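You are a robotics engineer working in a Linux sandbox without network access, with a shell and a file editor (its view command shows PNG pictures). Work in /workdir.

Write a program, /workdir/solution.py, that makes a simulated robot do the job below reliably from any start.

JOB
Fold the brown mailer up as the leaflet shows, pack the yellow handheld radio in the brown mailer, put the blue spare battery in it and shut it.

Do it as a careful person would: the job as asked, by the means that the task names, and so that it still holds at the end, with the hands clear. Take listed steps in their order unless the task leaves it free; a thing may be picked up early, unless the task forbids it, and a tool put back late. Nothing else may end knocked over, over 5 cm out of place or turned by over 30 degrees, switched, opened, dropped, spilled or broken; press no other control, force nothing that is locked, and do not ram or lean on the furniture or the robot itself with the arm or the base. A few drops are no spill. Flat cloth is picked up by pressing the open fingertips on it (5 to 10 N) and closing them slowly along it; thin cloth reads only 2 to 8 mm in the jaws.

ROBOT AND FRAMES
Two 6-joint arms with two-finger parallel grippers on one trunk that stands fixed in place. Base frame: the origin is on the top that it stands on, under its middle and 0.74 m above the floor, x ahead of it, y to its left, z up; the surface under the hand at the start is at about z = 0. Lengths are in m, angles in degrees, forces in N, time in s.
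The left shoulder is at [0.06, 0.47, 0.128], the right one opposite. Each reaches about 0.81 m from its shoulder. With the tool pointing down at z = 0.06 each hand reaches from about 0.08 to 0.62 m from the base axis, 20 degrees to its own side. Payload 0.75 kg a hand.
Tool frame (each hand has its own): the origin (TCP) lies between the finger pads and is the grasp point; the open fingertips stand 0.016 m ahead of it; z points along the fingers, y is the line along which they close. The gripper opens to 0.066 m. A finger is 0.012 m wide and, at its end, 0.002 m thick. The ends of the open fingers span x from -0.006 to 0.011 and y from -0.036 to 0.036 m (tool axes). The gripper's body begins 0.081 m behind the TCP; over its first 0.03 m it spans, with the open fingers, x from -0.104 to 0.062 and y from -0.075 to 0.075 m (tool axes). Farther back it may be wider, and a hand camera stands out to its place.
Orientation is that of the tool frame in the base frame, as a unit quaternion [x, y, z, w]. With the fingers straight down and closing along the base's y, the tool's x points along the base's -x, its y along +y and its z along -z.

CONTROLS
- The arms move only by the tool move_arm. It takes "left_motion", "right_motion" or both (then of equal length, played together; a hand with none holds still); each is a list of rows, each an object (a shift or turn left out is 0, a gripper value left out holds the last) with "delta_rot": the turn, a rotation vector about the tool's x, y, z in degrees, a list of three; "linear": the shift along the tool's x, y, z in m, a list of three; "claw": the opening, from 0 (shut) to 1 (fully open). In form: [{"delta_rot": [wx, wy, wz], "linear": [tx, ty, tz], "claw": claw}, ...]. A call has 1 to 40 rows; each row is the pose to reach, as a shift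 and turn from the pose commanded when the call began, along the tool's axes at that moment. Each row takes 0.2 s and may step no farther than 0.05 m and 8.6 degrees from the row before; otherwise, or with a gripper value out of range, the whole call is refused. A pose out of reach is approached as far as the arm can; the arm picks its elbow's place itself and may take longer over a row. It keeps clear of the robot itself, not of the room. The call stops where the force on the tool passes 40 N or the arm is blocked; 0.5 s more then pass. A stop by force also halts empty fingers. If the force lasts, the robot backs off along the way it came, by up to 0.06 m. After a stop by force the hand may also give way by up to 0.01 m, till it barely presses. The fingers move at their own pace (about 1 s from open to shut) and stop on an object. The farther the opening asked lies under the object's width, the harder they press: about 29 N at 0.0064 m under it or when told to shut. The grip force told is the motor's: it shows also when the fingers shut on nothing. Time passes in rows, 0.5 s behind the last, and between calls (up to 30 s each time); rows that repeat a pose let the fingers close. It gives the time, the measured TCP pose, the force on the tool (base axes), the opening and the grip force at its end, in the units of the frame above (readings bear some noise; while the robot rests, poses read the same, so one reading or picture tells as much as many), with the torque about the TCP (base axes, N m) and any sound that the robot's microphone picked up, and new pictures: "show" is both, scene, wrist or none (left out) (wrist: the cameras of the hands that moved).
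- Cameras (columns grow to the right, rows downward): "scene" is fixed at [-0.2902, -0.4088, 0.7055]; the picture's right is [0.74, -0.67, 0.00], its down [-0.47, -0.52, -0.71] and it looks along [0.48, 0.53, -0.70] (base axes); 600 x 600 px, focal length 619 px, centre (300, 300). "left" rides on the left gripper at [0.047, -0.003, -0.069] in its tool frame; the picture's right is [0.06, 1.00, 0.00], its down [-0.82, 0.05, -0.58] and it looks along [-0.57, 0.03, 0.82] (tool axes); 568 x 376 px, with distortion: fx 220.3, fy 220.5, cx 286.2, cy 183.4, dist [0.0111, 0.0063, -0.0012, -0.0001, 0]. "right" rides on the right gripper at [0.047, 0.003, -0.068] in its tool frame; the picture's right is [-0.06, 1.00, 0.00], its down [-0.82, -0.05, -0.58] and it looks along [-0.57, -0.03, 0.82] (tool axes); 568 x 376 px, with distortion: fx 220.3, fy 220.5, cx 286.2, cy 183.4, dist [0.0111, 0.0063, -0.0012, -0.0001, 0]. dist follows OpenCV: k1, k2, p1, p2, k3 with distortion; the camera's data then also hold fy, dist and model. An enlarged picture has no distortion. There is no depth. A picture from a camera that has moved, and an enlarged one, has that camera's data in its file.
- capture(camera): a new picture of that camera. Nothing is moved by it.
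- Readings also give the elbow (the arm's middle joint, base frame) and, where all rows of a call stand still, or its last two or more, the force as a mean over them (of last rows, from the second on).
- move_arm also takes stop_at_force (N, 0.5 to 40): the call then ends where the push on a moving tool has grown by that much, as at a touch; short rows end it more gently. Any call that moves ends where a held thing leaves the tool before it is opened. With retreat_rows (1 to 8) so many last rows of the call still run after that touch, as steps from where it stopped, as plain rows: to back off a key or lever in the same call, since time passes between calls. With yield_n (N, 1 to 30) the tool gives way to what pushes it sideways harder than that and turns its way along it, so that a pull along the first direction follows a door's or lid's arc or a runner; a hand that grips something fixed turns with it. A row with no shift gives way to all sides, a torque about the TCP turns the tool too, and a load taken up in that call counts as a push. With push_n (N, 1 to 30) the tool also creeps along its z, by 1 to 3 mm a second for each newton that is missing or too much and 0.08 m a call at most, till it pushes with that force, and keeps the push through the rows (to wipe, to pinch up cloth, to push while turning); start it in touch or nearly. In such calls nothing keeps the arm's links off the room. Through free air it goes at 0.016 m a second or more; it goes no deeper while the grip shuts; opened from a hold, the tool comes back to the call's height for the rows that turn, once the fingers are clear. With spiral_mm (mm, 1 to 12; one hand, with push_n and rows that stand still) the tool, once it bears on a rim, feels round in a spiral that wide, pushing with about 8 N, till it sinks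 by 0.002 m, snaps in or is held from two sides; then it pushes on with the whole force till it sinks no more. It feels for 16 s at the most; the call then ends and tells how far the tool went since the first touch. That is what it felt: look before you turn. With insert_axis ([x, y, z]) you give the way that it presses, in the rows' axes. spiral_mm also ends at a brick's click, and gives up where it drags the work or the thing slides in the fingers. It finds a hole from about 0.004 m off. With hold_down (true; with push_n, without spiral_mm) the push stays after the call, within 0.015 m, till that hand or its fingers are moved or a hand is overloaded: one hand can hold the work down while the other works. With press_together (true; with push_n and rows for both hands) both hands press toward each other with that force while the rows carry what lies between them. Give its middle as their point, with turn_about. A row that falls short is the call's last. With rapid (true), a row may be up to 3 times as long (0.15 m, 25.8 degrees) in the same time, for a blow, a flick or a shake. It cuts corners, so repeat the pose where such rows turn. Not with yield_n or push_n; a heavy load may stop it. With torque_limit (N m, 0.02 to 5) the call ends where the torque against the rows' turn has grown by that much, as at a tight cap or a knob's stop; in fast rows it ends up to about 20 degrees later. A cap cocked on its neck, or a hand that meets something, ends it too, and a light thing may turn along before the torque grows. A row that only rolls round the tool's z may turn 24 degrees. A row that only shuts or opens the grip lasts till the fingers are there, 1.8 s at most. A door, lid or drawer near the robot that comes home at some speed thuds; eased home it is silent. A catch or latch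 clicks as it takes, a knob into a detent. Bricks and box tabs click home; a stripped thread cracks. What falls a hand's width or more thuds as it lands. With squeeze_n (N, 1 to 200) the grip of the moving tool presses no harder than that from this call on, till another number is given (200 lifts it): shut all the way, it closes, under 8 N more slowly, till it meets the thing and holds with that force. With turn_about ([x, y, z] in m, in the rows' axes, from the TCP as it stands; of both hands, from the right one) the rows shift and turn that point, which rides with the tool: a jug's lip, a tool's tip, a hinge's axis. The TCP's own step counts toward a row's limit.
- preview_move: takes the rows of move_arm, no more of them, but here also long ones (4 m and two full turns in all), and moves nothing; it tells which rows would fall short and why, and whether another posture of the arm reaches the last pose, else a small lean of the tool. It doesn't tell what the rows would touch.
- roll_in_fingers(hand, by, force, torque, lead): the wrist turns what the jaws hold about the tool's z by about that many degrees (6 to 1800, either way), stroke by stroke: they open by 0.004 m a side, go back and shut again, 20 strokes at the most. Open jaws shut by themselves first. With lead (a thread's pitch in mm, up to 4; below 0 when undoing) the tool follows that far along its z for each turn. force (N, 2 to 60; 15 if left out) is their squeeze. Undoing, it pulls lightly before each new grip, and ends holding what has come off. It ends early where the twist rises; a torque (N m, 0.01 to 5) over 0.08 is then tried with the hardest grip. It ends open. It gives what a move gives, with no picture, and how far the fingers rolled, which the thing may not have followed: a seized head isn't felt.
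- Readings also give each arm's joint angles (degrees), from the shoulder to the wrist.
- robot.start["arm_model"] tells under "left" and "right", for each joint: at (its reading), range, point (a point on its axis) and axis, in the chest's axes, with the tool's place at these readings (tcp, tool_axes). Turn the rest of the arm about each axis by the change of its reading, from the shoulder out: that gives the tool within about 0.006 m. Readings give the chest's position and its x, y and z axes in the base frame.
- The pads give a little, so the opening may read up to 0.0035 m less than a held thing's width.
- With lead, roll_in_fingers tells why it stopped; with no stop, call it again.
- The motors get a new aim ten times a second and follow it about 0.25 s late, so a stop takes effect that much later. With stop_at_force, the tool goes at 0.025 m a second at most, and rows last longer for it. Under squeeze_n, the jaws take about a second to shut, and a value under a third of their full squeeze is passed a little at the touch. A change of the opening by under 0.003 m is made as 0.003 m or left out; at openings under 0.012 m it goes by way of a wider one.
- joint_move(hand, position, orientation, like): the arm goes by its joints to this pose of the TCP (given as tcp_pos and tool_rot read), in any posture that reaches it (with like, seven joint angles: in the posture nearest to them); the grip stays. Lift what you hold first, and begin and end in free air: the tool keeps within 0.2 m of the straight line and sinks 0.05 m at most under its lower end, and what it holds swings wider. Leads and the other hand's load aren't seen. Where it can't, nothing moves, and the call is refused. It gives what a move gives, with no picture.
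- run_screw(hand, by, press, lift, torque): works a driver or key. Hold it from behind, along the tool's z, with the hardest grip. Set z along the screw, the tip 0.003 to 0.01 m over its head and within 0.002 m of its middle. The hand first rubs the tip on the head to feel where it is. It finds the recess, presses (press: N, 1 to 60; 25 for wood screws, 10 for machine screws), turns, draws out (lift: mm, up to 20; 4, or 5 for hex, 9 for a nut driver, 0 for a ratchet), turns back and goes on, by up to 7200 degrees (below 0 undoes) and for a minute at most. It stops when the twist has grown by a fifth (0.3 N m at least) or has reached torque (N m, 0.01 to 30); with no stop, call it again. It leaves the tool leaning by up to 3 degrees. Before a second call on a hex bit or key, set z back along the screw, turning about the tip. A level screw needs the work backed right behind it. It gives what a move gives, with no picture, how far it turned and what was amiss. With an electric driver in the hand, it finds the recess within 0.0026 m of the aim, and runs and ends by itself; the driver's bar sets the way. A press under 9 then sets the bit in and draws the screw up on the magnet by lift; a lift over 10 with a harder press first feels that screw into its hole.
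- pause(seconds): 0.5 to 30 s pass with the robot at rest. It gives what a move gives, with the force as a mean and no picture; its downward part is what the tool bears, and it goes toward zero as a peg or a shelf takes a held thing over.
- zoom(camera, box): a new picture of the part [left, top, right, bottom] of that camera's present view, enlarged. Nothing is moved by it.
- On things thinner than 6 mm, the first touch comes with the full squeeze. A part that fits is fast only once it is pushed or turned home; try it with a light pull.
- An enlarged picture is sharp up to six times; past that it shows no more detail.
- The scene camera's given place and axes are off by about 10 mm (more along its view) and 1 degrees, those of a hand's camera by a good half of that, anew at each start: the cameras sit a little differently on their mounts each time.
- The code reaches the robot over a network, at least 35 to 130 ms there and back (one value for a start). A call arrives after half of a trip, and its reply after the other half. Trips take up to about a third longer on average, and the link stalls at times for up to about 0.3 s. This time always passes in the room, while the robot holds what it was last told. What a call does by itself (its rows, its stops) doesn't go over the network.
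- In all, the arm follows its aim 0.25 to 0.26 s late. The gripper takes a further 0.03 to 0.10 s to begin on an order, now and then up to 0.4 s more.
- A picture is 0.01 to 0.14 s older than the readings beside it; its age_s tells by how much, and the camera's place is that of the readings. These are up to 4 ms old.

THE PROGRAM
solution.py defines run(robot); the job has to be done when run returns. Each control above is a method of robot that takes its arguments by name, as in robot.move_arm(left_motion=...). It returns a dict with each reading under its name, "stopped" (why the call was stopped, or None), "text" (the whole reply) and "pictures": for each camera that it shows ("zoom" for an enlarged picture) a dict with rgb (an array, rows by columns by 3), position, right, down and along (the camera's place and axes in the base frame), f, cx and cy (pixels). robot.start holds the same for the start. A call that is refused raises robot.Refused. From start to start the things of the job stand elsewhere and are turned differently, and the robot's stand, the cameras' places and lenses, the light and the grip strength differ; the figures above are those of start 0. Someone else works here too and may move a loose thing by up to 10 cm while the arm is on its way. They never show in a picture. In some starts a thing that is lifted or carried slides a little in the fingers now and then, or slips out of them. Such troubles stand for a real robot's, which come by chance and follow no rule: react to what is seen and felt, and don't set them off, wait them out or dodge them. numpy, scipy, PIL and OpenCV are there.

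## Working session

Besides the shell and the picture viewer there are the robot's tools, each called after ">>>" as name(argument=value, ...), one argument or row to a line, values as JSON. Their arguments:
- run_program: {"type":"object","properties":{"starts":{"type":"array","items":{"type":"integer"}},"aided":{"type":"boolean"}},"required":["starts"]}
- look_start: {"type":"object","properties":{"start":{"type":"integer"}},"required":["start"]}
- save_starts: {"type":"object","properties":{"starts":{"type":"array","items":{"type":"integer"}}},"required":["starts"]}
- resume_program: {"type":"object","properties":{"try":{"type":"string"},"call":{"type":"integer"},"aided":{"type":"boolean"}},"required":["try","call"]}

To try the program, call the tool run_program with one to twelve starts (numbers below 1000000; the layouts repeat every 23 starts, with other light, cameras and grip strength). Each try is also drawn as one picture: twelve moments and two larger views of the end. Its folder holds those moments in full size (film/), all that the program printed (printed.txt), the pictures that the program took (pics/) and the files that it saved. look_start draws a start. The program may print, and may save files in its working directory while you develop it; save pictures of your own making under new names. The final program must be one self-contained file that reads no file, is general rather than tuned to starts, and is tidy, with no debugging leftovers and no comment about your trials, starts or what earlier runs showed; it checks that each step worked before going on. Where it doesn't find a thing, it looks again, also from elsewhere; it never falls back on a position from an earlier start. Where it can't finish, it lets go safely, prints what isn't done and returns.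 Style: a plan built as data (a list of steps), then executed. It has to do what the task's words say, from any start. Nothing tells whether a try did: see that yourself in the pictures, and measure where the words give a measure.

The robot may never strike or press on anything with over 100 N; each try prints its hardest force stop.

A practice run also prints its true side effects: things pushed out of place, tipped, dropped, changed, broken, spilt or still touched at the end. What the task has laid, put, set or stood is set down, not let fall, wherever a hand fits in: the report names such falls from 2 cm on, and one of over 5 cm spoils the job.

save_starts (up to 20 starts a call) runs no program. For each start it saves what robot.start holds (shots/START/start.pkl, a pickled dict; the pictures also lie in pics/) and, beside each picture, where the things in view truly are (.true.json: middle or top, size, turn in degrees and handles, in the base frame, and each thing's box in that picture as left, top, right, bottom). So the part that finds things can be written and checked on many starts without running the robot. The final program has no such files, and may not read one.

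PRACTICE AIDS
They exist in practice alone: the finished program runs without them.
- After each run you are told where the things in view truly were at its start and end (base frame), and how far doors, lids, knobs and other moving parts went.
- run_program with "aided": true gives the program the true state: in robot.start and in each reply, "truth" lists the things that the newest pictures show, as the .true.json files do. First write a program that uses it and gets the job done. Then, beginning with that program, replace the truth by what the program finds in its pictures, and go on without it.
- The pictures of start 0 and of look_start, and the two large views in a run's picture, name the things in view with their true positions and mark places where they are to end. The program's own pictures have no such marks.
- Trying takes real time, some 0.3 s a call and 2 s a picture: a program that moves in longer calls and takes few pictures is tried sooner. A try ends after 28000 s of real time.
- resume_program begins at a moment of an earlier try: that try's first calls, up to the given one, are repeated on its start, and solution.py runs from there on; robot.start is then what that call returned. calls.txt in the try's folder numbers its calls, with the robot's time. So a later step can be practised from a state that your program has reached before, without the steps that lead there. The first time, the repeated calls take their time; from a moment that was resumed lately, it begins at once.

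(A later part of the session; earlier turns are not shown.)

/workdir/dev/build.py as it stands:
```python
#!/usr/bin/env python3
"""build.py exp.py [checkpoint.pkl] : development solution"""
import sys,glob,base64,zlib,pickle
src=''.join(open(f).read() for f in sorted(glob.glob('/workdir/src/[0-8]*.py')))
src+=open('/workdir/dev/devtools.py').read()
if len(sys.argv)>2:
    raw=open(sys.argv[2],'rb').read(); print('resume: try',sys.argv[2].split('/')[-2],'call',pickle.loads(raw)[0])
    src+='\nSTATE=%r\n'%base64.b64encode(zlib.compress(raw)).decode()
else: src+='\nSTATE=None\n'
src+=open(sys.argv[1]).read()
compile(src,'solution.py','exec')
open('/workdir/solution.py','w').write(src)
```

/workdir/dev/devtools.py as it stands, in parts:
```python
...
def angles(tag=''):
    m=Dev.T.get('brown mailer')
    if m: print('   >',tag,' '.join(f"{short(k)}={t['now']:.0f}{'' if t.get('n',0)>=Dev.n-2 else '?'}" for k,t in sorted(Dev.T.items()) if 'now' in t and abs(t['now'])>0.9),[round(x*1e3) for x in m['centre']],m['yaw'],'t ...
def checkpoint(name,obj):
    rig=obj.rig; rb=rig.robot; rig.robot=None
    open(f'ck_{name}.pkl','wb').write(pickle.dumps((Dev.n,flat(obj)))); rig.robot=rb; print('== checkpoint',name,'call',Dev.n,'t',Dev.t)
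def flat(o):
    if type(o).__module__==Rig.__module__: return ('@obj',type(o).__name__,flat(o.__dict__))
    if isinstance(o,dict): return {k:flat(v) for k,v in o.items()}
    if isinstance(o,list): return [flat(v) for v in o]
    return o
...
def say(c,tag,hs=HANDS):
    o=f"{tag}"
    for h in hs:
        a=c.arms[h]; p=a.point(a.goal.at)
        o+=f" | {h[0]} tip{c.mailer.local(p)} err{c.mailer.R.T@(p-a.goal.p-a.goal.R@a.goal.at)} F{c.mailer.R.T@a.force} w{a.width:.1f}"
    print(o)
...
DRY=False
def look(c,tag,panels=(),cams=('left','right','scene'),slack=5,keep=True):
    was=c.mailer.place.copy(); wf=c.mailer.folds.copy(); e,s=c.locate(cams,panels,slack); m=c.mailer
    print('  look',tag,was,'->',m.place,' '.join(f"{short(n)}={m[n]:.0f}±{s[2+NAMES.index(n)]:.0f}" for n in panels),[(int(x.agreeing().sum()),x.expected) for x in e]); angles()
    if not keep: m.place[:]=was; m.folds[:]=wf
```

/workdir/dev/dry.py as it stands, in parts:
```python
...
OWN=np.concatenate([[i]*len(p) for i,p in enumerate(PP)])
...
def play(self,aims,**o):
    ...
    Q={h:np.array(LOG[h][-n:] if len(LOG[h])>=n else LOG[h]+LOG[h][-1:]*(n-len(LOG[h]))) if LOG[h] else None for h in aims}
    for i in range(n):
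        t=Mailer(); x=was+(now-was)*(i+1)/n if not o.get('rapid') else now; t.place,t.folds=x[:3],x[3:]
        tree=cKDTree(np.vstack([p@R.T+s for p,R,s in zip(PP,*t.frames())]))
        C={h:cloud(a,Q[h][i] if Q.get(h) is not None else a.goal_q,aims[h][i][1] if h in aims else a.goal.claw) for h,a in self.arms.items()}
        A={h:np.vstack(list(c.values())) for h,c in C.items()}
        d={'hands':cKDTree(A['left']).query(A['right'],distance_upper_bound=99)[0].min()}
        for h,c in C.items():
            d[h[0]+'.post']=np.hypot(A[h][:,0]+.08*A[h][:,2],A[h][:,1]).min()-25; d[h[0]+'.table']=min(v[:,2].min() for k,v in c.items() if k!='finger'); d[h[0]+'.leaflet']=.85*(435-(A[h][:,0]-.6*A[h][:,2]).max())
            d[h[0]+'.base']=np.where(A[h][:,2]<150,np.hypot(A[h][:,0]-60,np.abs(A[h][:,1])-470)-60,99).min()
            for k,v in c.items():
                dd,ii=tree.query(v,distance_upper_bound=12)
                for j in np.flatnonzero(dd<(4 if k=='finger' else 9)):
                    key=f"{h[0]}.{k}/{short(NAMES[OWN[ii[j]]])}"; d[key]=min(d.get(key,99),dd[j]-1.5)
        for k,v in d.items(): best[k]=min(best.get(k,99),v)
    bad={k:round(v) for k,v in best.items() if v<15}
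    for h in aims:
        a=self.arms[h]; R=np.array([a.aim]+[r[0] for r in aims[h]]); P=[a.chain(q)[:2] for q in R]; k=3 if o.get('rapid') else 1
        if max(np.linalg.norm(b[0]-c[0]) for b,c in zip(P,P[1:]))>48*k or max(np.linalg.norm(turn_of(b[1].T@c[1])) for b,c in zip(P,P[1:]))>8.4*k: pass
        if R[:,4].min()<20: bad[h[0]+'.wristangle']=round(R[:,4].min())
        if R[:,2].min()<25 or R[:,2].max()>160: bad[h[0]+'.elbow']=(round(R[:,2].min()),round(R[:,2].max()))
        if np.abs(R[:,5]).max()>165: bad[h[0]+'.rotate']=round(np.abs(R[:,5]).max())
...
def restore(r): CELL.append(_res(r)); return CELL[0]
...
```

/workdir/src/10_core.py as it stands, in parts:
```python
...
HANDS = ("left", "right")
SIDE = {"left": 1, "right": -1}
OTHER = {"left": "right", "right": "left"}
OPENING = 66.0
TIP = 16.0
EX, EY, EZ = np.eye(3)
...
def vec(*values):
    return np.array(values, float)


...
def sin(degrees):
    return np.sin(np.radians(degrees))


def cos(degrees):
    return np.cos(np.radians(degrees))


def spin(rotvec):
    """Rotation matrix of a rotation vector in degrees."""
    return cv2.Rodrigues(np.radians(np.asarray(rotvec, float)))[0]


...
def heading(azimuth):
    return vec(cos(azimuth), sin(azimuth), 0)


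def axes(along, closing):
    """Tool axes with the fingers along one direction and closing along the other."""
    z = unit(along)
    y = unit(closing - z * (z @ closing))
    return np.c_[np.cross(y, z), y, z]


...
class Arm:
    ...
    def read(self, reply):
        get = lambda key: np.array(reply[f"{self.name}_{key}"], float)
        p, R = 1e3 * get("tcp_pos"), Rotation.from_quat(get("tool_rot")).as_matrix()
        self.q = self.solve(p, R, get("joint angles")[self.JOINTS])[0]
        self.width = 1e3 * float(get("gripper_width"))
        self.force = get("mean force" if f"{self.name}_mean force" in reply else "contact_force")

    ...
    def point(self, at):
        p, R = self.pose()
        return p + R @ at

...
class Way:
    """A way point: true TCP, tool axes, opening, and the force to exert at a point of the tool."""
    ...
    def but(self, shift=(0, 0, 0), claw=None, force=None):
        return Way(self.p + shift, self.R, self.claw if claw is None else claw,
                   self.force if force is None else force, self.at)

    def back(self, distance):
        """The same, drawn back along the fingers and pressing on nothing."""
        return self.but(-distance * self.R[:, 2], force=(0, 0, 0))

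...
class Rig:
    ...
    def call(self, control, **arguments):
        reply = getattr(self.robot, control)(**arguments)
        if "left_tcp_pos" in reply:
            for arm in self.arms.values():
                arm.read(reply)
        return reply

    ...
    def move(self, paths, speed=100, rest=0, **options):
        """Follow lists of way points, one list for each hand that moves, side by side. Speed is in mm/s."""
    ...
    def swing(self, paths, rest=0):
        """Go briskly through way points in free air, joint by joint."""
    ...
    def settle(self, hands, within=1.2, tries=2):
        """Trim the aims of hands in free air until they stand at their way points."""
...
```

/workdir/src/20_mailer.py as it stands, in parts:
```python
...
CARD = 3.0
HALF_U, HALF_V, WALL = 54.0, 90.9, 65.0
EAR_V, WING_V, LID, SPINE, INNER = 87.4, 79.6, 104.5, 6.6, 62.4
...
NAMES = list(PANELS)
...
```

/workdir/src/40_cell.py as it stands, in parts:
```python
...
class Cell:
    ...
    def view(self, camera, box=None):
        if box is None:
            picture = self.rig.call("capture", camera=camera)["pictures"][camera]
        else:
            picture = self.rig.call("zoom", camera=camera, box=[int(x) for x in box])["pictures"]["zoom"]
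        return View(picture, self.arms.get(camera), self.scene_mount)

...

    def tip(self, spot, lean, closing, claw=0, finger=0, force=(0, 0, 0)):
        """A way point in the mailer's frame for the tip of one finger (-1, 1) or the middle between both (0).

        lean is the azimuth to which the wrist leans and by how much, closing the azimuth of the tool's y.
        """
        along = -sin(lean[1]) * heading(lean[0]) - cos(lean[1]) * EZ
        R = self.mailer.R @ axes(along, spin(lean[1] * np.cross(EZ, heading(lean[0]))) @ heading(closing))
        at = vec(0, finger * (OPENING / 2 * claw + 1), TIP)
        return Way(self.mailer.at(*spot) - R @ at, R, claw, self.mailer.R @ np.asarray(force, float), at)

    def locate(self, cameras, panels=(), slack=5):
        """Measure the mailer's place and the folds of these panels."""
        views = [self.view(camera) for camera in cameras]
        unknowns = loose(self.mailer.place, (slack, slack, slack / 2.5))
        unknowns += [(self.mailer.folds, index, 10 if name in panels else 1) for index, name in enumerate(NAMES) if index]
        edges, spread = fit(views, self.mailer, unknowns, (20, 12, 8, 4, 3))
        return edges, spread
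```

View /workdir/tmp/a.png

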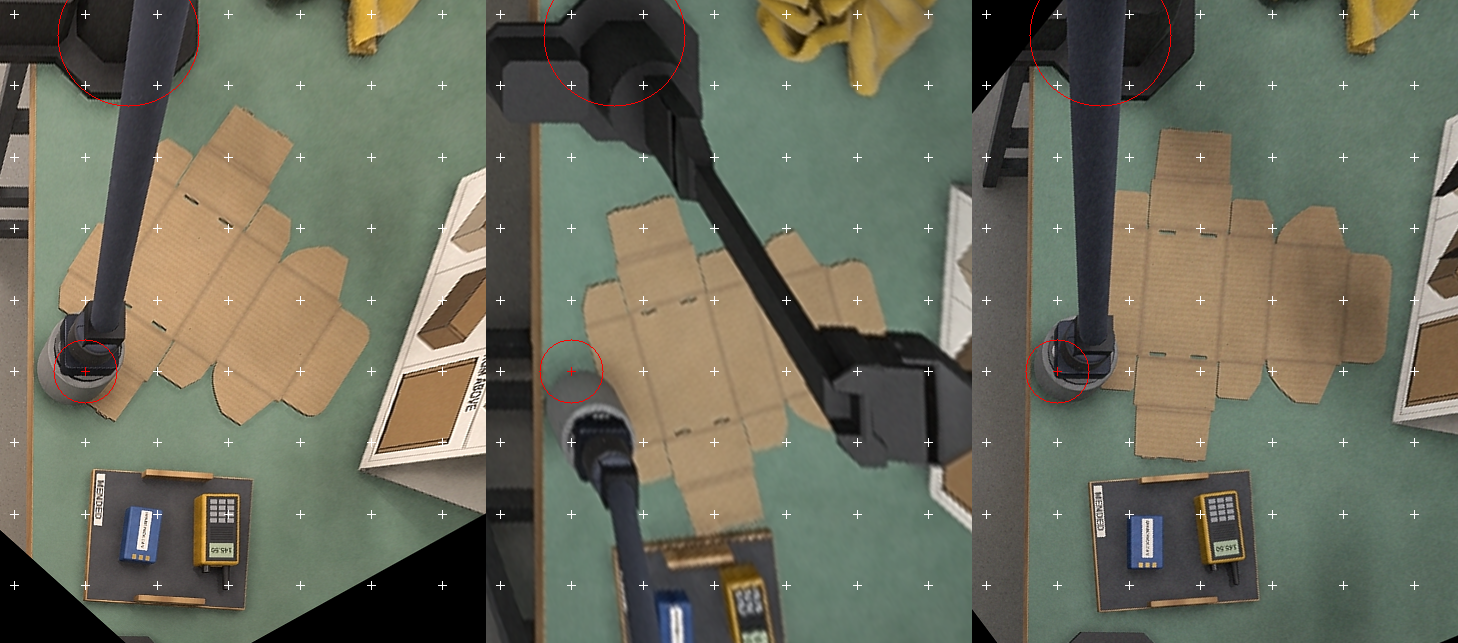

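```bash
cd /workdir && python3 - <<'EOF'
p='src/40_cell.py'; s=open(p).read()
a=s.index("    def tip(self"); b=s.index("    def locate(self")
s=s[:a]+'''    def tip(self, spot, azimuth, tilt=0.0, slant=0.0, camera=-1, claw=0.0, finger=0, force=(0, 0, 0)):
        """A way point, in the mailer's frame, for the tip of one finger or for the middle between both.

        The fingers close along the azimuth; finger 1 is the one on that side, finger -1 the other. The wrist tilts
        toward the azimuth and slants to the left of it, and the camera is to its left (1) or right (-1).
        """
        R = self.mailer.R @ spin(azimuth * EZ) @ spin(tilt * EY) @ spin(-slant * EX) @ axes(-EZ, camera * EX)
        at = vec(0, camera * finger * (OPENING / 2 * claw + 1), TIP)
        return Way(self.mailer.at(*spot) - R @ at, R, claw, self.mailer.R @ np.asarray(force, float), at)

'''+s[b:]
open(p,'w').write(s)
p='dev/dry.py'; s=open(p).read()
s=s.replace(".85*(435-(A[h][:,0]-.6*A[h][:,2]).max())","np.where(A[h][:,1]>-190,.85*(np.interp(A[h][:,1],(-135,0,100,300),(392,433,434,402))-A[h][:,0]+.66*A[h][:,2]),99).min()")
s=s.replace("key=f\"{h[0]}.{k}/","if k=='finger' and NAMES[OWN[ii[j]]]=='front' and (aims[h][i][1] if h in aims else self.arms[h].goal.claw)<.05: continue\n                    key=f\"{h[0]}.{k}/")
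open(p,'w').write(s)
EOF
cat > src/50_fold.py <<'EOF'


# ---------------------------------------------------------------- folding

class Hinge:
    """A crease along the table: a point of it, and the azimuth in which its panel lies when flat."""

    def __init__(self, u, v, azimuth):
        self.point, self.azimuth, self.out = vec(u, v, CARD / 2), azimuth, heading(azimuth)

    def turned(self, angle, vector):
        return spin(angle * np.cross(self.out, EZ)) @ vector

    def at(self, angle, radius, off=0.0):
        """The point at this radius, and this far off the panel's middle on its outer side."""
        return self.point + self.turned(angle, radius * self.out - off * EZ)

    def push(self, angle, force):
        return self.turned(angle, force * EZ)


class Folder(Cell):
    """The moves that make a box of the blank."""

    def approach(self, ways, clear=70):
        """Bring hands from free air to just short of these way points."""
        self.rig.swing({hand: [way.back(clear), way.back(12)] for hand, way in ways.items()})

    def leave(self, hands, clear=70):
        self.rig.move({hand: [self.arms[hand].goal.back(0), self.arms[hand].goal.back(clear)] for hand in hands}, speed=200)

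    def retire(self, hands=HANDS):
        """Stand clear on the hands' own sides, looking at the mailer."""
        self.rig.swing({hand: [self.post(hand)] for hand in hands}, rest=1)

    def post(self, hand):
        side, turn = SIDE[hand], self.mailer.place[2]
        spot = self.mailer.R.T @ vec(max(0, 210 - self.mailer.place[0]), side * 150, 170)
        return self.tip(spot, 180 - turn, 0, -side * 12, -side, claw=1)

    def drag(self, goal, u, v):
        """Slide the mailer to a place with a fingertip of each hand on it."""
        def grips():
            return {hand: self.tip((u, side * v, CARD + 0.5), 180 - self.mailer.place[2], 0, 10 - side * 12, -side, force=(0, 0, -6))
                    for hand, side in SIDE.items()}
        first = grips()
        self.approach(first)
        self.rig.move({hand: [way.back(0), way] for hand, way in first.items()}, speed=50)
        say(self, 'grip')
        begin, paths = self.mailer.place.copy(), {hand: [] for hand in HANDS}
        for share in np.linspace(0, 1, 5)[1:]:
            self.mailer.place[:] = begin + share * (goal - begin)
            for hand, way in grips().items():
                paths[hand].append(way)
        self.rig.move(paths, speed=70, rest=1)
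        say(self, 'dragged')
        left, right = (self.arms[hand].point(first[hand].at) for hand in HANDS)
        self.mailer.place[2] = np.degrees(np.arctan2(*(left - right)[1::-1])) - 90
        self.mailer.place[:2] = ((left + right) / 2 - self.mailer.R @ vec(u, 0, 0))[:2]
        self.leave(HANDS)

    def pinch_front(self, hand, angle, force=(0, 0, -10), slant=0, claw=0.0):
        """The fingers on both faces of the front wall, the wrist slanting to the hand's own side."""
        side = SIDE[hand]
        spot = Hinge(-HALF_U, side * 50, 180).at(angle, 24 + slant / 3)
        return self.tip(spot, 180, 90 - angle, -side * slant, -side, claw, 0, force)

    def crack(self, hand, hinge, radius, preload, angle, camera=-1, holder=None):
        """Lift a flat panel by the grip of a finger pad on its edge."""
        def edge(fold, out=0.0, force=(0, 0, 0)):
            return self.tip(hinge.at(fold, radius, 0.8) + (out + 1) * hinge.out, hinge.azimuth, 11, 0, camera, 1, 1, force)
        other = OTHER[hand]
        self.approach({hand: edge(0, 7), **({other: holder} if holder else {})})
        self.rig.settle([hand])
        holder = holder or self.arms[other].goal
        braced = holder.but(force=holder.force + self.mailer.R @ hinge.out * preload / 4)
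        self.rig.move({hand: [edge(0, 6, (0, 0, -3)), edge(0, 0, -3 * hinge.out - 3 * EZ), edge(0, 0, -preload * hinge.out - 3 * EZ)],
                       other: [holder, holder, braced]}, speed=35, rest=1)
        say(self, 'edge')
        self.rig.move({hand: [edge(fold, 0, hinge.turned(fold, 2 * EZ - preload * (1 - (fold / angle) ** 2 / 3) * hinge.out))
                              for fold in np.linspace(0, angle, 6)[1:]]}, speed=70)
        say(self, 'lifted', [hand]); self.view(hand); angles()
        return edge, holder

    def crack_front(self):
        holder = self.tip((30, -28, CARD + 0.5), -35, 30, force=(0, 0, -18))
        edge, _ = self.crack("left", Hinge(-HALF_U, -22, 180), 64.8, 13, 38, holder=holder)
        self.rig.move({"left": [edge(38), edge(30, 22)], "right": [holder]}, speed=100)
        self.mailer["front"] = 8

    def raise_front(self):
        hinge = Hinge(-HALF_U, 50, 180)
        def finger(angle, radius, off=0.0, tilt=31, claw=1.0, force=0.0):
            return self.tip(hinge.at(angle, radius, off), 180, tilt, 0, -1, claw, 1, hinge.push(angle, force))
        path = [finger(12, 84), finger(1, 75), finger(1, 62)]
        path += [finger(angle, radius, 2.5, tilt, claw, 1.5) for angle, radius, tilt, claw in (
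            (20, 55, 31, 1), (32, 52, 31, 0.9), (45, 50, 31, 0.75), (60, 48, 31, 0.6), (72, 36, 22, 0.45), (80, 24, 10, 0.3))]
        self.rig.move({"left": path}, speed=70)
        self.mailer["front"] = 80
        self.rig.move({"left": [self.pinch_front("left", 80, (0, 0, 0))]}, rest=2)
        say(self, 'pinched'); self.view('left'); angles()
        self.leave(["right"])
        self.rig.swing({"right": [self.tip((285, 0, 80), 0, 11, claw=1, finger=1)]})
        self.mailer["front"] = 139
        self.rig.move({"left": [self.pinch_front("left", angle, (0, 0, -4)) for angle in (95, 110, 125, 139)]}, rest=1)
        say(self, 'over', ['left']); self.view('left'); angles()
        self.rig.call("pause", seconds=4)
        self.mailer["front"] = 118
        self.rig.move({"left": [self.pinch_front("left", 118)]})

    def lift_back(self):
        hinge, mailer = Hinge(HALF_U, 10, 0), self.mailer
        self.crack("right", Hinge(223.5, 10, 0), 58, 9, 40)
        def finger(angle, radius, force=0.0):
            return self.tip(hinge.at(angle, radius), 0, 11 + angle / 3, -angle / 3, -1, 1, 1, hinge.turned(angle, (-force, 0, force / 3)))
        mailer["back"], mailer["lid"], mailer["tuck"] = 42, 25, 30
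        self.rig.move({"right": [finger(angle, radius, 3) for angle, radius in ((18, 215), (30, 212), (45, 207), (60, 200))],
                       "left": [self.pinch_front("left", 118)]}, speed=120)
        say(self, 'up'); self.view('scene'); angles()
        mailer["back"], mailer["lid"], mailer["tuck"] = 17, 8, 20
        self.rig.move({"right": [finger(45, 215), finger(32, 235), finger(32, 262)]}, speed=150)

    def raise_back(self):
        hinge, mailer = Hinge(HALF_U, 20, 0), self.mailer
        def finger(spot, force=(0, 0, 0)):
            return self.tip(spot, 0, 38, -22, force=force)
        self.rig.move({"right": [finger(hinge.at(22, 255)), finger(hinge.at(20, 222))]}, speed=120)
        mailer["back"], mailer["lid"], mailer["front"] = 52, 30, 100
        self.rig.move({"right": [finger(hinge.at(angle, radius)) for angle, radius in ((30, 205), (45, 198), (60, 194), (73, 188))],
                       "left": [self.pinch_front("left", angle) for angle in (118, 118, 110, 100)]}, speed=130)
        say(self, 'up'); self.view('scene'); angles()
        mailer["back"], mailer["lid"], mailer["front"] = 90, 10, 80
        self.rig.move({"right": [finger((112, 20, 150)), finger((100, 20, 50)), finger(hinge.at(90, 54, 3), hinge.push(90, 4))],
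                       "left": [self.pinch_front("left", angle) for angle in (100, 90, 80)]}, speed=110)
        say(self, 'wall'); self.view('scene'); angles()
        mailer["back"], mailer["lid"] = 137, -45
        sweep = ((102, 4), (114, 5), (126, 7), (137, 10))
        self.rig.move({"right": [finger(hinge.at(angle, 54, 3), hinge.push(angle, force)) for angle, force in sweep],
                       "left": [self.pinch_front("left", 80, (force / 3, 0, -10)) for angle, force in sweep]}, speed=50, rest=1)
        say(self, 'over'); self.view('scene'); angles()
        self.rig.call("pause", seconds=5)
        mailer["back"], mailer["lid"] = 80, -15
        self.rig.move({"right": [finger(hinge.at(angle, 54, 3)) for angle in (115, 95)] + [finger((140, 0, 55))],
                       "left": [self.pinch_front("left", 80)]}, speed=120)
        self.rig.swing({"right": [self.tip((200, -130, 110), 0, 10, -20)]})

    def slide(self, hand, goal, slant):
        """Slide the mailer to a place by its front wall."""
        begin, path = self.mailer.place.copy(), []
        for share in np.linspace(0, 1, 5)[1:]:
            self.mailer.place[:] = begin + share * (goal - begin)
            path.append(self.pinch_front(hand, 88, (0, 0, -1), slant * share))
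        self.mailer["front"] = 90
        self.rig.move({hand: path + [self.pinch_front(hand, 90, slant=slant)]}, speed=90)

    def fold_ear(self, hand, end):
        """Sweep the front (-1) or back (1) ear on this hand's side in, well past square."""
        side, name = SIDE[hand], f"{hand} {'back' if end > 0 else 'front'} ear"
        def finger(angle, radius=37, off=6, force=0.0):
            way, normal = vec(-end * sin(angle), side * cos(angle), 0), vec(end * cos(angle), side * sin(angle), 0)
            turn = np.interp(angle, (50, 140), (0, 40)) if end > 0 else 0
            off += 9 * max(0, cos(angle))
            spot = vec(end * (HALF_U + 1 + end), side * EAR_V, 22) + radius * way + off * normal
            return self.tip(spot, side * (90 + turn), 27 - turn / 8, -side * turn / 3, -side, force=-force * normal)
        self.approach({hand: finger(0, off=12)})
        self.mailer[name] = 148
        self.rig.move({hand: [finger(0, off=12)] + [finger(angle, force=1 + angle / 120) for angle in np.linspace(8, 148, 8)]}, speed=70, rest=1)
        say(self, name); self.view(hand); angles()
        self.rig.call("pause", seconds=4)
        self.mailer[name] = 88
        self.rig.move({hand: [finger(angle) for angle in (125, 100, 75)] + [finger(75).back(80)]}, speed=120)
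EOF
cat > dev/e8.py <<'EOF'
def run(robot):
    c=restore(robot)
    c.drag(vec(150,155,-42),85,100); c.retire(); look(c,'S1',slack=8); checkpoint('s1',c)
    c.crack_front(); look(c,'cracked',['front'],('left',))
    c.raise_front(); checkpoint('front',c)
    c.lift_back(); look(c,'cracked',['tuck','lid','back'],('right','scene'),keep=False)
    c.raise_back(); c.slide('left',vec(215,138,0),20); c.retire(['right']); look(c,'back',['front','back','lid','tuck']); checkpoint('back',c)
    if DRY: c.fold_ear('right',1); c.fold_ear('right',-1)
EOF
python3 dev/build.py dev/e8.py runs/011_start14/ck_cal.pkl && python3 dev/dry.py -v
```

```text
resume: try 011_start14 call 29
  3s approach drag 11 {} l[ 52   0 131  -2  46 -42] r[ 66  29  90  16  41 -25]
  4s drag run 3 {} l[ 52   2 132  -2  44 -42] r[ 67  31  89  16  40 -25]
  6s drag run 9 {} l[ 54  14 115  -2  49 -40] r[ 77  24 101  12  33 -13]
  8s leave drag 3 {} l[ 54   6 110  -3  61 -40] r[ 76  13 103  11  41 -12]
  9s retire run 5 {} l[ 40 -31 128   6  75 -55] r[ 69  19  73   8  76 -15]
  11s approach crack 8 {} l[ 97  -7 140 -17  41 -28] r[74 35 82 26 37 53]
  13s crack crack_front 7 {} l[ 96  -4 140 -18  38 -29] r[75 37 81 26 37 53]
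  15s crack crack_front 5 {} l[ 93  -9 135 -15  47 -34]
  16s crack_front run 3 {} l[ 98 -11 139 -16  46 -28] r[75 37 81 26 37 53]
  20s raise_front run 18 {l.elbow: (139, 161)} l[ 76 -11 142 -12  40 -53]
  22s raise_front run 4 {} l[ 77 -12 144 -12  40 -51]
  23s leave raise_front 3 {} r[73 26 87 25 41 53]
  24s raise_front run 4 {} r[53 37 59 15 83 10]
  27s raise_front run 12 {} l[ 60  30 103   9  94 -79]
  33s raise_front run 3 {} l[ 63  14 117   6  76 -76]
  34s approach crack 3 {} r[52 42 62 15 74  8]
  35s crack lift_back 5 {} r[53 43 63 15 72  8] l[ 63  14 117   6  76 -76]
  37s crack lift_back 5 {} r[54 42 59 15 78 11]
  40s lift_back run 10 {hands: 10, r.finger/tuck: 2} r[61 24 68 30 61 18] l[ 63  14 117   6  76 -76]
  41s lift_back run 5 {} r[50 28 64 25 76  7]
  44s raise_back run 9 {} r[ 42  28  87  53  52 -19]
  46s raise_back run 9 {} r[61 25 72 38 54 14] l[ 68   0 130   1  59 -69]
  48s raise_back run 9 {} r[67 35 79 47 36  4] l[ 77 -12 144 -12  40 -51]
  51s raise_back run 9 {r.rail/lid: 1, r.rail/tuck: 3, l.rail/tuck: 2, l.rail/lid: 3} r[71 39 75 44 34 10] l[ 77 -12 144 -12  40 -51]
  58s raise_back run 6 {r.rail/tuck: 6} r[ 58  28  92  55  38 -12] l[ 77 -12 144 -12  40 -51]
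  59s raise_back run 4 {} r[ 66   1 112   7  45  25]
  61s slide run 9 {} l[ 65 -10 142  13  30 -40]
  63s retire run 4 {} r[ 68  16  77   8  75 -16]
  66s approach fold_ear 11 {r.rail/Rwing: 4, r.finger/Rbe: 2} r[  57   25   94   26   39 -131]
  69s fold_ear run 16 {r.rail/Rwing: 0, r.finger/Rbe: -1, r.cam/Rwing: -1, r.rail/lid: 7} r[ 68  34  81  12  40 -74]
  76s fold_ear run 9 {r.cam/Rwing: 0} r[  64   14   98   17   44 -107]
  77s approach fold_ear 4 {} r[  77   16  108   15   28 -105]
  81s fold_ear run 14 {r.finger/Rfe: -1} r[  73   30   88   16   36 -108]
  87s fold_ear run 7 {r.finger/Rfe: 2} r[  69   11  103   17   41 -113]
time 87
```

```bash
cd /workdir && sed -i 's/vec(150,155,-42)/vec(155,145,-42)/' dev/e8.py && python3 - <<'EOF'
p='src/50_fold.py'; s=open(p).read()
s=s.replace('''                       "left": [self.pinch_front("left", 118)]}, speed=120)''','''                       "left": [self.pinch_front("left", angle) for angle in (118, 118, 115, 108)]}, speed=120)''')
s=s.replace("(118, 118, 110, 100)","(110, 110, 106, 100)")
open(p,'w').write(s)
EOF
python3 dev/build.py dev/e8.py runs/011_start14/ck_cal.pkl && python3 dev/dry.py
```

```text
resume: try 011_start14 call 29
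  40s lift_back run 10 {r.finger/tuck: 2}
  44s raise_back run 9 {r.leaflet: 14}
  51s raise_back run 9 {r.rail/lid: 1, r.rail/tuck: 3, l.rail/tuck: 2, l.rail/lid: 3}
  58s raise_back run 6 {r.rail/tuck: 6}
  66s approach fold_ear 11 {r.rail/Rwing: 4, r.finger/Rbe: 2}
  69s fold_ear run 16 {r.rail/Rwing: 0, r.finger/Rbe: -1, r.cam/Rwing: -1, r.rail/lid: 7}
  76s fold_ear run 9 {r.cam/Rwing: 0}
  81s fold_ear run 14 {r.finger/Rfe: -1}
  87s fold_ear run 7 {r.finger/Rfe: 2}
time 87
```

>>> resume_program(
  try="011_start14",
  call=29,
  aided=true,
)

```text
start 14: the program ran to its end; ended at 124 s after 49 calls; force stops 0; side effects: parcel front is still touched; picture: runs/019_start14/film.png
truly, at the start (base frame, m): brown mailer middle [0.156, 0.147, 0.002], turned -92.0 degrees; yellow handheld radio middle [0.136, -0.223, 0.021], turned -86.0 degrees; brown mailer inside top [0.16, 0.147, 0.003], turned -92.0 degrees; blue spare battery middle [0.035, -0.221, 0.019], turned -93.0 degrees; brown mailer lid middle [0.327, 0.141, 0.002], turned to -0.0 degrees (shut 90.0, open 0.0); brown mailer back wall middle [0.242, 0.144, 0.002], turned to -0.0 degrees (shut 90.0, open 0.0); brown mailer left lid wing middle [0.331, 0.244, 0.002], turned to 0.0 degrees (shut 90.0, open 0.0); brown mailer left back ear middle [0.245, 0.255, 0.002], turned to 0.0 degrees (shut 90.0, open 0.0); brown mailer tuck flap middle [0.408, 0.138, 0.002], turned to -0.0 degrees (shut 90.0, open 0.0); brown mailer right lid wing middle [0.323, 0.037, 0.002], turned to 0.0 degrees (shut 90.0, open 0.0); brown mailer right back ear middle [0.237, 0.033, 0.002], turned to 0.0 degrees (shut 90.0, open 0.0); brown mailer left outer wall middle [0.161, 0.271, 0.002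], turned to -0.0 degrees (shut 90.0, open 0.0); brown mailer left wall top middle [0.162, 0.307, 0.002], turned to 0.0 degrees (shut 90.0, open 0.0); brown mailer right inner wall middle [0.148, -0.047, 0.002], turned to 0.0 degrees (shut 90.0, open 0.0); mailer leaflet middle [0.565, -0.026, 0.133], turned -82.0 degrees; brown mailer right outer wall middle [0.151, 0.024, 0.002], turned to -0.0 degrees (shut 90.0, open 0.0)
truly, at the end (base frame, m): brown mailer middle [0.216, 0.144, 0.004], turned -91.0 degrees; yellow handheld radio middle [0.136, -0.223, 0.021], turned -86.0 degrees; brown mailer inside top [0.22, 0.144, 0.005], turned -91.0 degrees; blue spare battery middle [0.035, -0.221, 0.019], turned -93.0 degrees; brown mailer front wall middle [0.162, 0.146, 0.036], turned to 89.6 degrees (shut 90.0, open 0.0); brown mailer left front ear middle [0.163, 0.257, 0.032], turned to -1.5 degrees (shut 90.0, open 0.0); brown mailer left outer wall middle [0.218, 0.267, 0.002], turned to 1.7 degrees (shut 90.0, open 0.0); brown mailer left wall top middle [0.219, 0.303, 0.002], turned to 1.3 degrees (shut 90.0, open 0.0); brown mailer back wall middle [0.303, 0.143, 0.008], turned to 6.8 degrees (shut 90.0, open 0.0); brown mailer left back ear middle [0.303, 0.254, 0.005], turned to 1.4 degrees (shut 90.0, open 0.0); brown mailer left inner wall middle [0.22, 0.338, 0.003], turned to 1.0 degrees (shut 90.0, open 0.0); brown mailer right front ear middle [0.16, 0.034, 0.038], turned to -1.2 degrees (shut 90.0, open 0.0); brown mailer right lid wing middle [0.334, 0.04, 0.067], turned to -4.6 degrees (shut 90.0, open 0.0); brown mailer right wall top middle [0.214, -0.015, 0.006], turned to -0.1 degrees (shut 90.0, open 0.0); brown mailer lid middle [0.334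, 0.143, 0.064], turned to 84.6 degrees (shut 90.0, open 0.0); brown mailer left lid wing middle [0.337, 0.247, 0.061], turned to -4.9 degrees (shut 90.0, open 0.0)
truly, parts that move: brown mailer lid turns from 90 (shut) to 0 (open) degrees: -0 at the start, -0 to 144 on the way, 84.6 at the end; brown mailer back wall turns from 90 (shut) to 0 (open) degrees: -0 at the start, -0.2 to 26.7 on the way, 6.8 at the end; brown mailer left lid wing turns from 90 (shut) to 0 (open) degrees: 0 at the start, -17.6 to 0.2 on the way, -4.9 at the end; brown mailer left back ear turns from 90 (shut) to 0 (open) degrees: 0 at the start, -0.1 to 1.4 on the way, 1.4 at the end; brown mailer tuck flap turns from 90 (shut) to 0 (open) degrees: -0 at the start, -23.4 to 7.1 on the way, -7.9 at the end; brown mailer right lid wing turns from 90 (shut) to 0 (open) degrees: 0 at the start, -17.3 to 0.1 on the way, -4.6 at the end; brown mailer right back ear turns from 90 (shut) to 0 (open) degrees: 0 at the start, -0.1 to 0.1 on the way, 0.1 at the end; brown mailer left outer wall turns from 90 (shut) to 0 (open) degrees: -0 at the start, -0 to 2.2 on the way, 1.7 at the end
ilt 0
== checkpoint s1 call 37 t 61.1
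edge | l tip[-119.5  -21.4    1.2] err[0.3 0.6 0.5] F[-15.9   4.4   7.5] w65.9 | r tip[ 33.1 -29.7   3.6] err[ 3.1 -1.7  0.1] F[  9.6 -10.4  25.3] w0.0
lifted | l tip[-108.3  -18.7   38.2] err[-1.8  3.3 -2.6] F[-8.3  0.7 -3.1] w65.9
   >  front=35 [162, 146, 2] -125.0 tilt 0
  look cracked [157.3 141.2 -34.6] -> [159.3 144.5 -35.2] front=12±1 [(79, 217)]
   >  front=12 [162, 146, 2] -125.0 tilt 0
pinched | l tip[-56.2  50.3  24.9] err[ 2.   0.3 -0.3] F[ 6.1 -3.5 -0. ] w2.0 | r tip[ 34.4 -30.8   3.7] err[3.8 0.7 0.2] F[ 4.  -8.  22.8] w0.0
   >  front=77 [164, 147, 2] -126.0 tilt 0
over | l tip[-37.   49.6  18. ] err[-1.1 -0.4  0.8] F[-5.7  1.5  3.9] w2.0
   >  front=136 Lfe=-2 Rfe=-2 [163, 148, 2] -126.0 tilt 0
== checkpoint front call 52 t 87.5
edge | l tip[-44.5  51.3  22.1] err[-1.8  1.3 -0.6] F[ 1.8 -1.8  6.7] w2.0 | r tip[279.2   7.8  -0.3] err[-3.3 -2.2 -1. ] F[ 8.7 -4.2  4.5] w65.9
lifted | r tip[274.5   6.4  26.9] err[  5.   -3.6 -11.2] F[ 7.5 -3.7 -3.3] w65.9
   >  back=4 front=120 Lfe=-1 lid=5 Rfe=-1 tuck=1 [159, 153, 2] -126.0 tilt 0
up | l tip[-51.   52.   23.2] err[-4.4  2.  -1.1] F[1.4 0.8 9.2] w2.0 | r tip[150.4   8.7 166.8] err[-3.6 -1.3 -7.9] F[0.8 9.3 3.8] w65.9
   >  back=3 front=110 Lfe=-1 lid=72 Rfe=-1 tuck=7 [159, 153, 2] -125.0 tilt 0
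  look cracked [159.3 144.5 -35.2] -> [157.1 151.3 -35.7] tuck=1±1 lid=29±1 back=0±0 [(143, 258), (400, 560)]
   >  front=110 Lfe=-1 lid=30 Rfe=-1 [159, 153, 2] -126.0 tilt 0
up | l tip[-53.8  51.7  24. ] err[-3.9  1.7 -1.1] F[-1.4  1.5 11. ] w2.0 | r tip[115.6  20.8 173.6] err[ 6.6  0.8 -7.7] F[ 1.7 -2.  -3.3] w0.0
   >  back=9 front=108 Lfe=-1 Louter=1 lid=75 Rfe=-1 tuck=3 [159, 153, 7] -125.0 tilt 6
wall | l tip[-62.7  51.6  24.1] err[-4.5  1.6 -1. ] F[-2.7 -0.7 15.1] w2.0 | r tip[68.8 24.2 58. ] err[11.8  4.2  2.5] F[ 6.6 -5.5  3.1] w0.0
   >  back=7 front=81 Lfe=-1 lid=130 Rfe=-1 tuck=-6 [158, 153, 2] -126.0 tilt 0
over | l tip[-63.5  51.5  24.3] err[-5.3  1.5 -0.8] F[-7.3  1.2  9.8] w2.0 | r tip[28.6 26.9 52.9] err[12.   6.9 12.3] F[ 12.6 -10.1  17.2] w0.0
   >  back=24 front=80 Lfe=-1 Lwing=-9 lid=142 Rfe=-1 Rwing=-9 tuck=-13 [158, 153, 2] -126.0 tilt 0
  look back [215. 138.   0.] -> [214.4 141.2  -1.1] front=86±0 back=85±2 lid=-15±5 tuck=20±9 [(28, 152), (121, 422), (136, 443)]
   >  back=7 front=90 Lbe=1 Lfe=-2 Linner=1 Lwing=-5 Louter=2 Ltop=1 lid=85 Rfe=-1 Rwing=-5 Router=-1? tuck=-8? [216, 144, 4] -91.0 tilt 1
== checkpoint back call 78 t 123.1
```

```bash
cd /workdir; head -5 runs/019_start14/printed.txt; ls runs/019_start14/pics | grep png | tr '\n' ' '
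```

```text
grip | l tip[83.8 99.2  4.5] err[-1.2 -0.8  1. ] F[-0.5  0.7 18.9] w0.0 | r tip[ 86.6 -99.5   6.7] err[1.6 0.5 3.2] F[-1.6 -5.  10.6] w0.0
dragged | l tip[ 83.6 108.4   4.6] err[-1.4  8.4  1.1] F[-6.4  4.4 11.2] w0.0 | r tip[ 94.5 -91.6   6.8] err[9.5 8.4 3.3] F[1.6 3.6 9. ] w0.0
  look S1 [160.7 145.  -38.9] -> [157.3 141.2 -34.6]  [(339, 492), (295, 384), (331, 517)]
   >   [160, 143, 2] -125.0 tilt 0
== checkpoint s1 call 37 t 61.1
046_left.png 047_right.png 048_scene.png 053_left.png 055_left.png 059_left.png 064_left.png 074_right.png 076_scene.png 078_right.png 079_scene.png 083_scene.png 085_scene.png 087_scene.png 094_left.png 095_right.png 096_scene.png 
```

View /workdir/runs/019_start14/film.png

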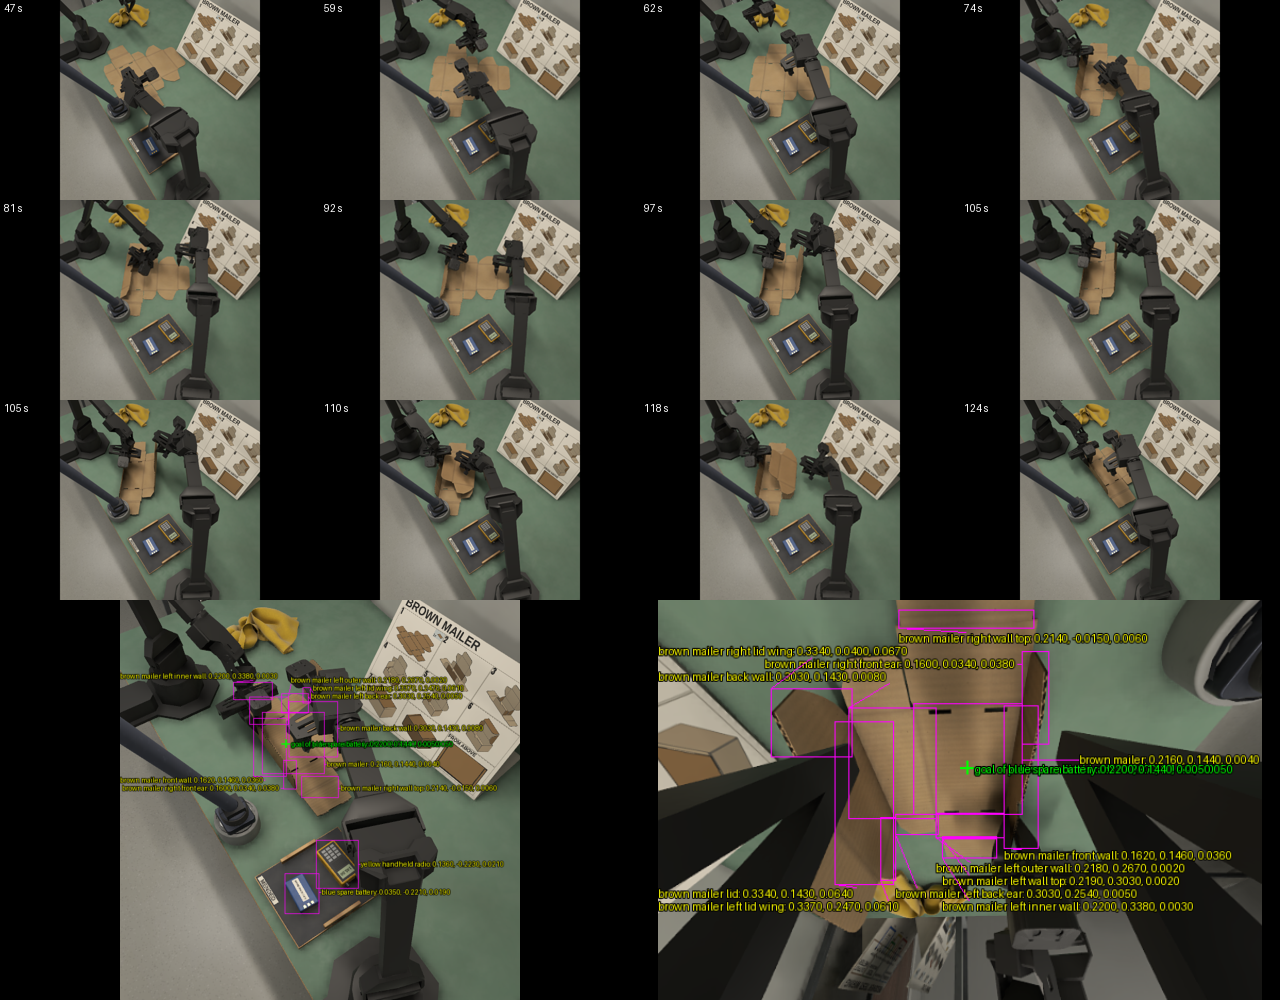

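```bash
cd /workdir && python3 - <<'EOF'
p='src/50_fold.py'; s=open(p).read()
a=s.index("    def lift_back(self"); b=s.index("    def slide(self")
s=s[:a]+'''    def pinch_lid(self, hand, back, lid, force=(0, 0, 0), radius=76, claw=0.0, v=38, slant=12):
        """The fingers on both faces of the tuck flap and the lid; lid is the lid's angle to the table."""
        side = SIDE[hand]
        spot = Hinge(HALF_U, side * v, 0).at(back, WALL) + radius * vec(cos(lid), 0, sin(lid))
        return self.tip(spot, 0, 90 - lid, side * slant, -1, claw, 1, force)

    def lift_lid(self):
        hinge, mailer = Hinge(HALF_U + WALL, -25, 0), self.mailer
        self.crack("right", hinge, 162.5, 9, 16)
        def finger(angle, radius, force=0.0):
            return self.tip(hinge.at(angle, radius), 0, 11 + angle / 8, -angle / 6, -1, 1, 1, hinge.turned(angle, (-force, 0, 1)))
        mailer["lid"], mailer["front"] = 72, 110
        self.rig.move({"right": [finger(angle, radius, force) for angle, radius, force in
                                 ((28, 161, 5), (42, 160, 3), (56, 158, 2), (72, 150, 1))],
                       "left": [self.pinch_front("left", angle) for angle in (118, 118, 115, 110)]}, speed=120)
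        say(self, 'up'); self.view('scene'); angles()
        self.rig.move({"right": [self.pinch_lid("right", 0, 73, radius=110, claw=0.6), self.pinch_lid("right", 0, 73, claw=0.3),
                                 self.pinch_lid("right", 0, 73)]}, rest=2)
        say(self, 'pinched'); self.view('scene'); angles()

    def raise_back(self):
        mailer = self.mailer
        steps = ((15, 110, 2, 1), (35, 105, 3, 2), (55, 98, 3, 1), (75, 90, 4, 0), (95, 82, 4, -1), (115, 78, 5, -3), (138, 78, 5, -8))
        mailer["back"], mailer["lid"], mailer["front"] = 138, -62, 78
        self.rig.move({"right": [self.pinch_lid("right", back, 75, (-push, 0, lift)) for back, _, push, lift in steps],
                       "left": [self.pinch_front("left", front, (push / 2, 0, -10)) for _, front, push, _ in steps]}, speed=70, rest=1)
        say(self, 'over'); self.view('scene'); angles()
        self.rig.call("pause", seconds=5)
        mailer["back"], mailer["lid"], mailer["front"] = 82, -27, 82
        self.rig.move({"right": [self.pinch_lid("right", back, lid) for back, lid in ((120, 72), (100, 65), (82, 58))],
                       "left": [self.pinch_front("left", 82)]})
        self.rig.move({"right": [self.pinch_lid("right", 82, 58, claw=0.4), self.pinch_lid("right", 82, 58, radius=175, claw=0.4)]}, speed=150)

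'''+s[b:]
s=s.replace('spot = Hinge(-HALF_U, side * 50, 180).at(angle, 24 + slant / 3)','spot = Hinge(-HALF_U, self.hold_v, 180).at(angle, 24 + slant / 3)')
s=s.replace('hinge = Hinge(-HALF_U, 50, 180)','hinge = Hinge(-HALF_U, self.hold_v, 180)')
s=s.replace('''        holder = self.tip((30, -28, CARD + 0.5), -35, 30''','''        self.hold_v = 25
        holder = self.tip((36, -5, CARD + 0.5), -35, 30''')
s=s.replace('Hinge(-HALF_U, -22, 180)','Hinge(-HALF_U, 22, 180)')
s=s.replace('''        self.rig.swing({"right": [self.tip((285, 0, 80), 0, 11, claw=1, finger=1)]})
''','''        self.rig.swing({"right": [self.tip((260, -40, 80), 0, 11, claw=1, finger=1)]})
''')
s=s.replace('''        self.mailer["front"] = 118
        self.rig.move({"left": [self.pinch_front("left", 118)]})
''','''        self.mailer["front"] = 95
        self.rig.move({"left": [self.pinch_front("left", 95)]})
''')
a=s.index("    def slide(self"); b=s.index("    def fold_ear(self")
s=s[:a]+'''    def slide(self, hand, goal, angle=88, slant=0):
        """Slide the mailer to a place by its front wall."""
        begin, path = self.mailer.place.copy(), []
        for share in np.linspace(0, 1, 5)[1:]:
            self.mailer.place[:] = begin + share * (goal - begin)
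            path.append(self.pinch_front(hand, 88, (0, 0, 0), slant))
        self.mailer["front"] = angle
        self.rig.move({hand: path + [self.pinch_front(hand, angle, slant=slant)]}, speed=90)

    def let_go(self, hand):
        arm = self.arms[hand]
        self.rig.move({hand: [arm.goal.back(0), arm.goal.back(0).but(claw=0.35), arm.goal.back(75).but(claw=0.35)]}, speed=150)

    def take_front(self, hand):
        """Pinch the front wall from above and hold it upright."""
        self.hold_v, angle = 50 * SIDE[hand], self.mailer["front"]
        way = self.pinch_front(hand, angle, (0, 0, 0), 20, 0.45)
        self.rig.swing({hand: [way.back(100), way.back(55)]})
        self.mailer["front"] = 90
        self.rig.move({hand: [way, way.but(claw=0), way.but(claw=0), self.pinch_front(hand, 90, slant=20)]}, rest=1)

'''+s[b:]
open(p,'w').write(s)
EOF
cat > dev/e8.py <<'EOF'
def run(robot):
    c=restore(robot)
    c.crack_front(); look(c,'cracked',['front'],('left',))
    c.raise_front(); c.slide('left',vec(155,145,-42),118); checkpoint('front',c)
    c.lift_lid(); c.raise_back(); c.rig.swing({'right':[c.tip((180,-170,170),0,15,-15)]})
    c.slide('left',vec(215,138,0),82); c.let_go('left'); c.retire(); look(c,'back',['front','back','lid','tuck']); checkpoint('back',c)
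    if DRY: c.take_front('left'); c.fold_ear('right',1); c.fold_ear('right',-1)
EOF
python3 dev/build.py dev/e8.py runs/019_start14/ck_s1.pkl && python3 dev/dry.py -v
```

```text
resume: try 019_start14 call 37
  2s approach crack 7 {} l[ 92  -9 142 -18  41 -26] r[70 38 76 31 44 40]
  4s crack crack_front 7 {} l[ 90  -6 142 -18  38 -27] r[70 40 75 31 44 40]
  6s crack crack_front 5 {} l[ 88 -11 137 -16  47 -33]
  7s crack_front run 3 {} l[ 93 -13 141 -16  46 -26] r[70 40 75 31 44 40]
  10s raise_front run 15 {} l[ 82  -5 136 -14  42 -38]
  12s raise_front run 4 {} l[ 84  -6 137 -15  42 -36]
  13s leave raise_front 3 {} r[68 30 80 30 49 40]
  14s raise_front run 4 {} r[54 35 63 15 82  3]
  17s raise_front run 12 {} l[ 62  32  99  15  94 -72]
  23s raise_front run 7 {} l[ 75   1 128   0  54 -55]
  26s slide run 10 {} l[ 67  17 112   7  77 -73]
  27s approach crack 3 {} r[51 34 77 16 68  5]
  29s crack lift_lid 5 {} r[52 35 78 16 66  6] l[ 67  17 112   7  77 -73]
  30s crack lift_lid 5 {} r[53 32 74 15 72  8]
  33s lift_lid run 8 {} r[63 23 72 20 68 20] l[ 69  11 118   5  69 -70]
  35s lift_lid run 9 {r.finger/tuck: 1, r.cam/tuck: 5, r.finger/lid: 2} r[64 24 86 19 54 17]
  39s raise_back run 15 {r.rail/tuck: 3, r.mount/tuck: 3, r.cam/tuck: 6, r.finger/lid: -1, r.finger/tuck: -1} r[77 32 63 11 67 36] l[ 83  -9 140 -16  39 -43]
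  45s raise_back run 6 {r.cam/tuck: 5, r.finger/lid: 1, r.finger/tuck: 1, r.rail/tuck: 7} r[63 21 83 35 57 12] l[ 80  -7 138 -11  42 -49]
  47s raise_back run 7 {r.cam/tuck: 5, r.finger/lid: 2, r.finger/tuck: 0} r[58 17 72 33 73 15]
  49s run 3 {} r[ 67  -8 109  14  59  23]
  51s slide run 9 {} l[ 79   4 125 -14  49  -8]
  53s let_go run 7 {l.finger/front: 2} l[ 81  -4 118 -13  64  -9]
  55s retire run 5 {} l[ 43 -28 126   5  73 -52] r[ 68  16  77   8  75 -16]
  56s take_front run 4 {} l[ 73 -23 142  -6  39 -20]
  59s take_front run 10 {l.finger/front: -1} l[ 65 -10 142  13  30 -40]
  61s approach fold_ear 11 {} r[  57   25   94   26   39 -131]
  65s fold_ear run 16 {r.rail/Rwing: 4, r.cam/Rwing: -1, r.finger/Rbe: -1} r[ 68  34  81  12  40 -74]
  72s fold_ear run 9 {r.cam/Rwing: 0} r[  64   14   98   17   44 -107]
  73s approach fold_ear 4 {} r[  77   16  108   15   28 -105]
  76s fold_ear run 14 {r.finger/Rfe: -1} r[  73   30   88   16   36 -108]
  82s fold_ear run 7 {r.finger/Rfe: 2} r[  69   11  103   17   41 -113]
time 82
```

```bash
cd /workdir && sed -i 's/radius=76, claw=0.0, v=38/radius=80, claw=0.0, v=40/' src/50_fold.py && python3 dev/build.py dev/e8.py runs/019_start14/ck_s1.pkl
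```

```text
resume: try 019_start14 call 37
```

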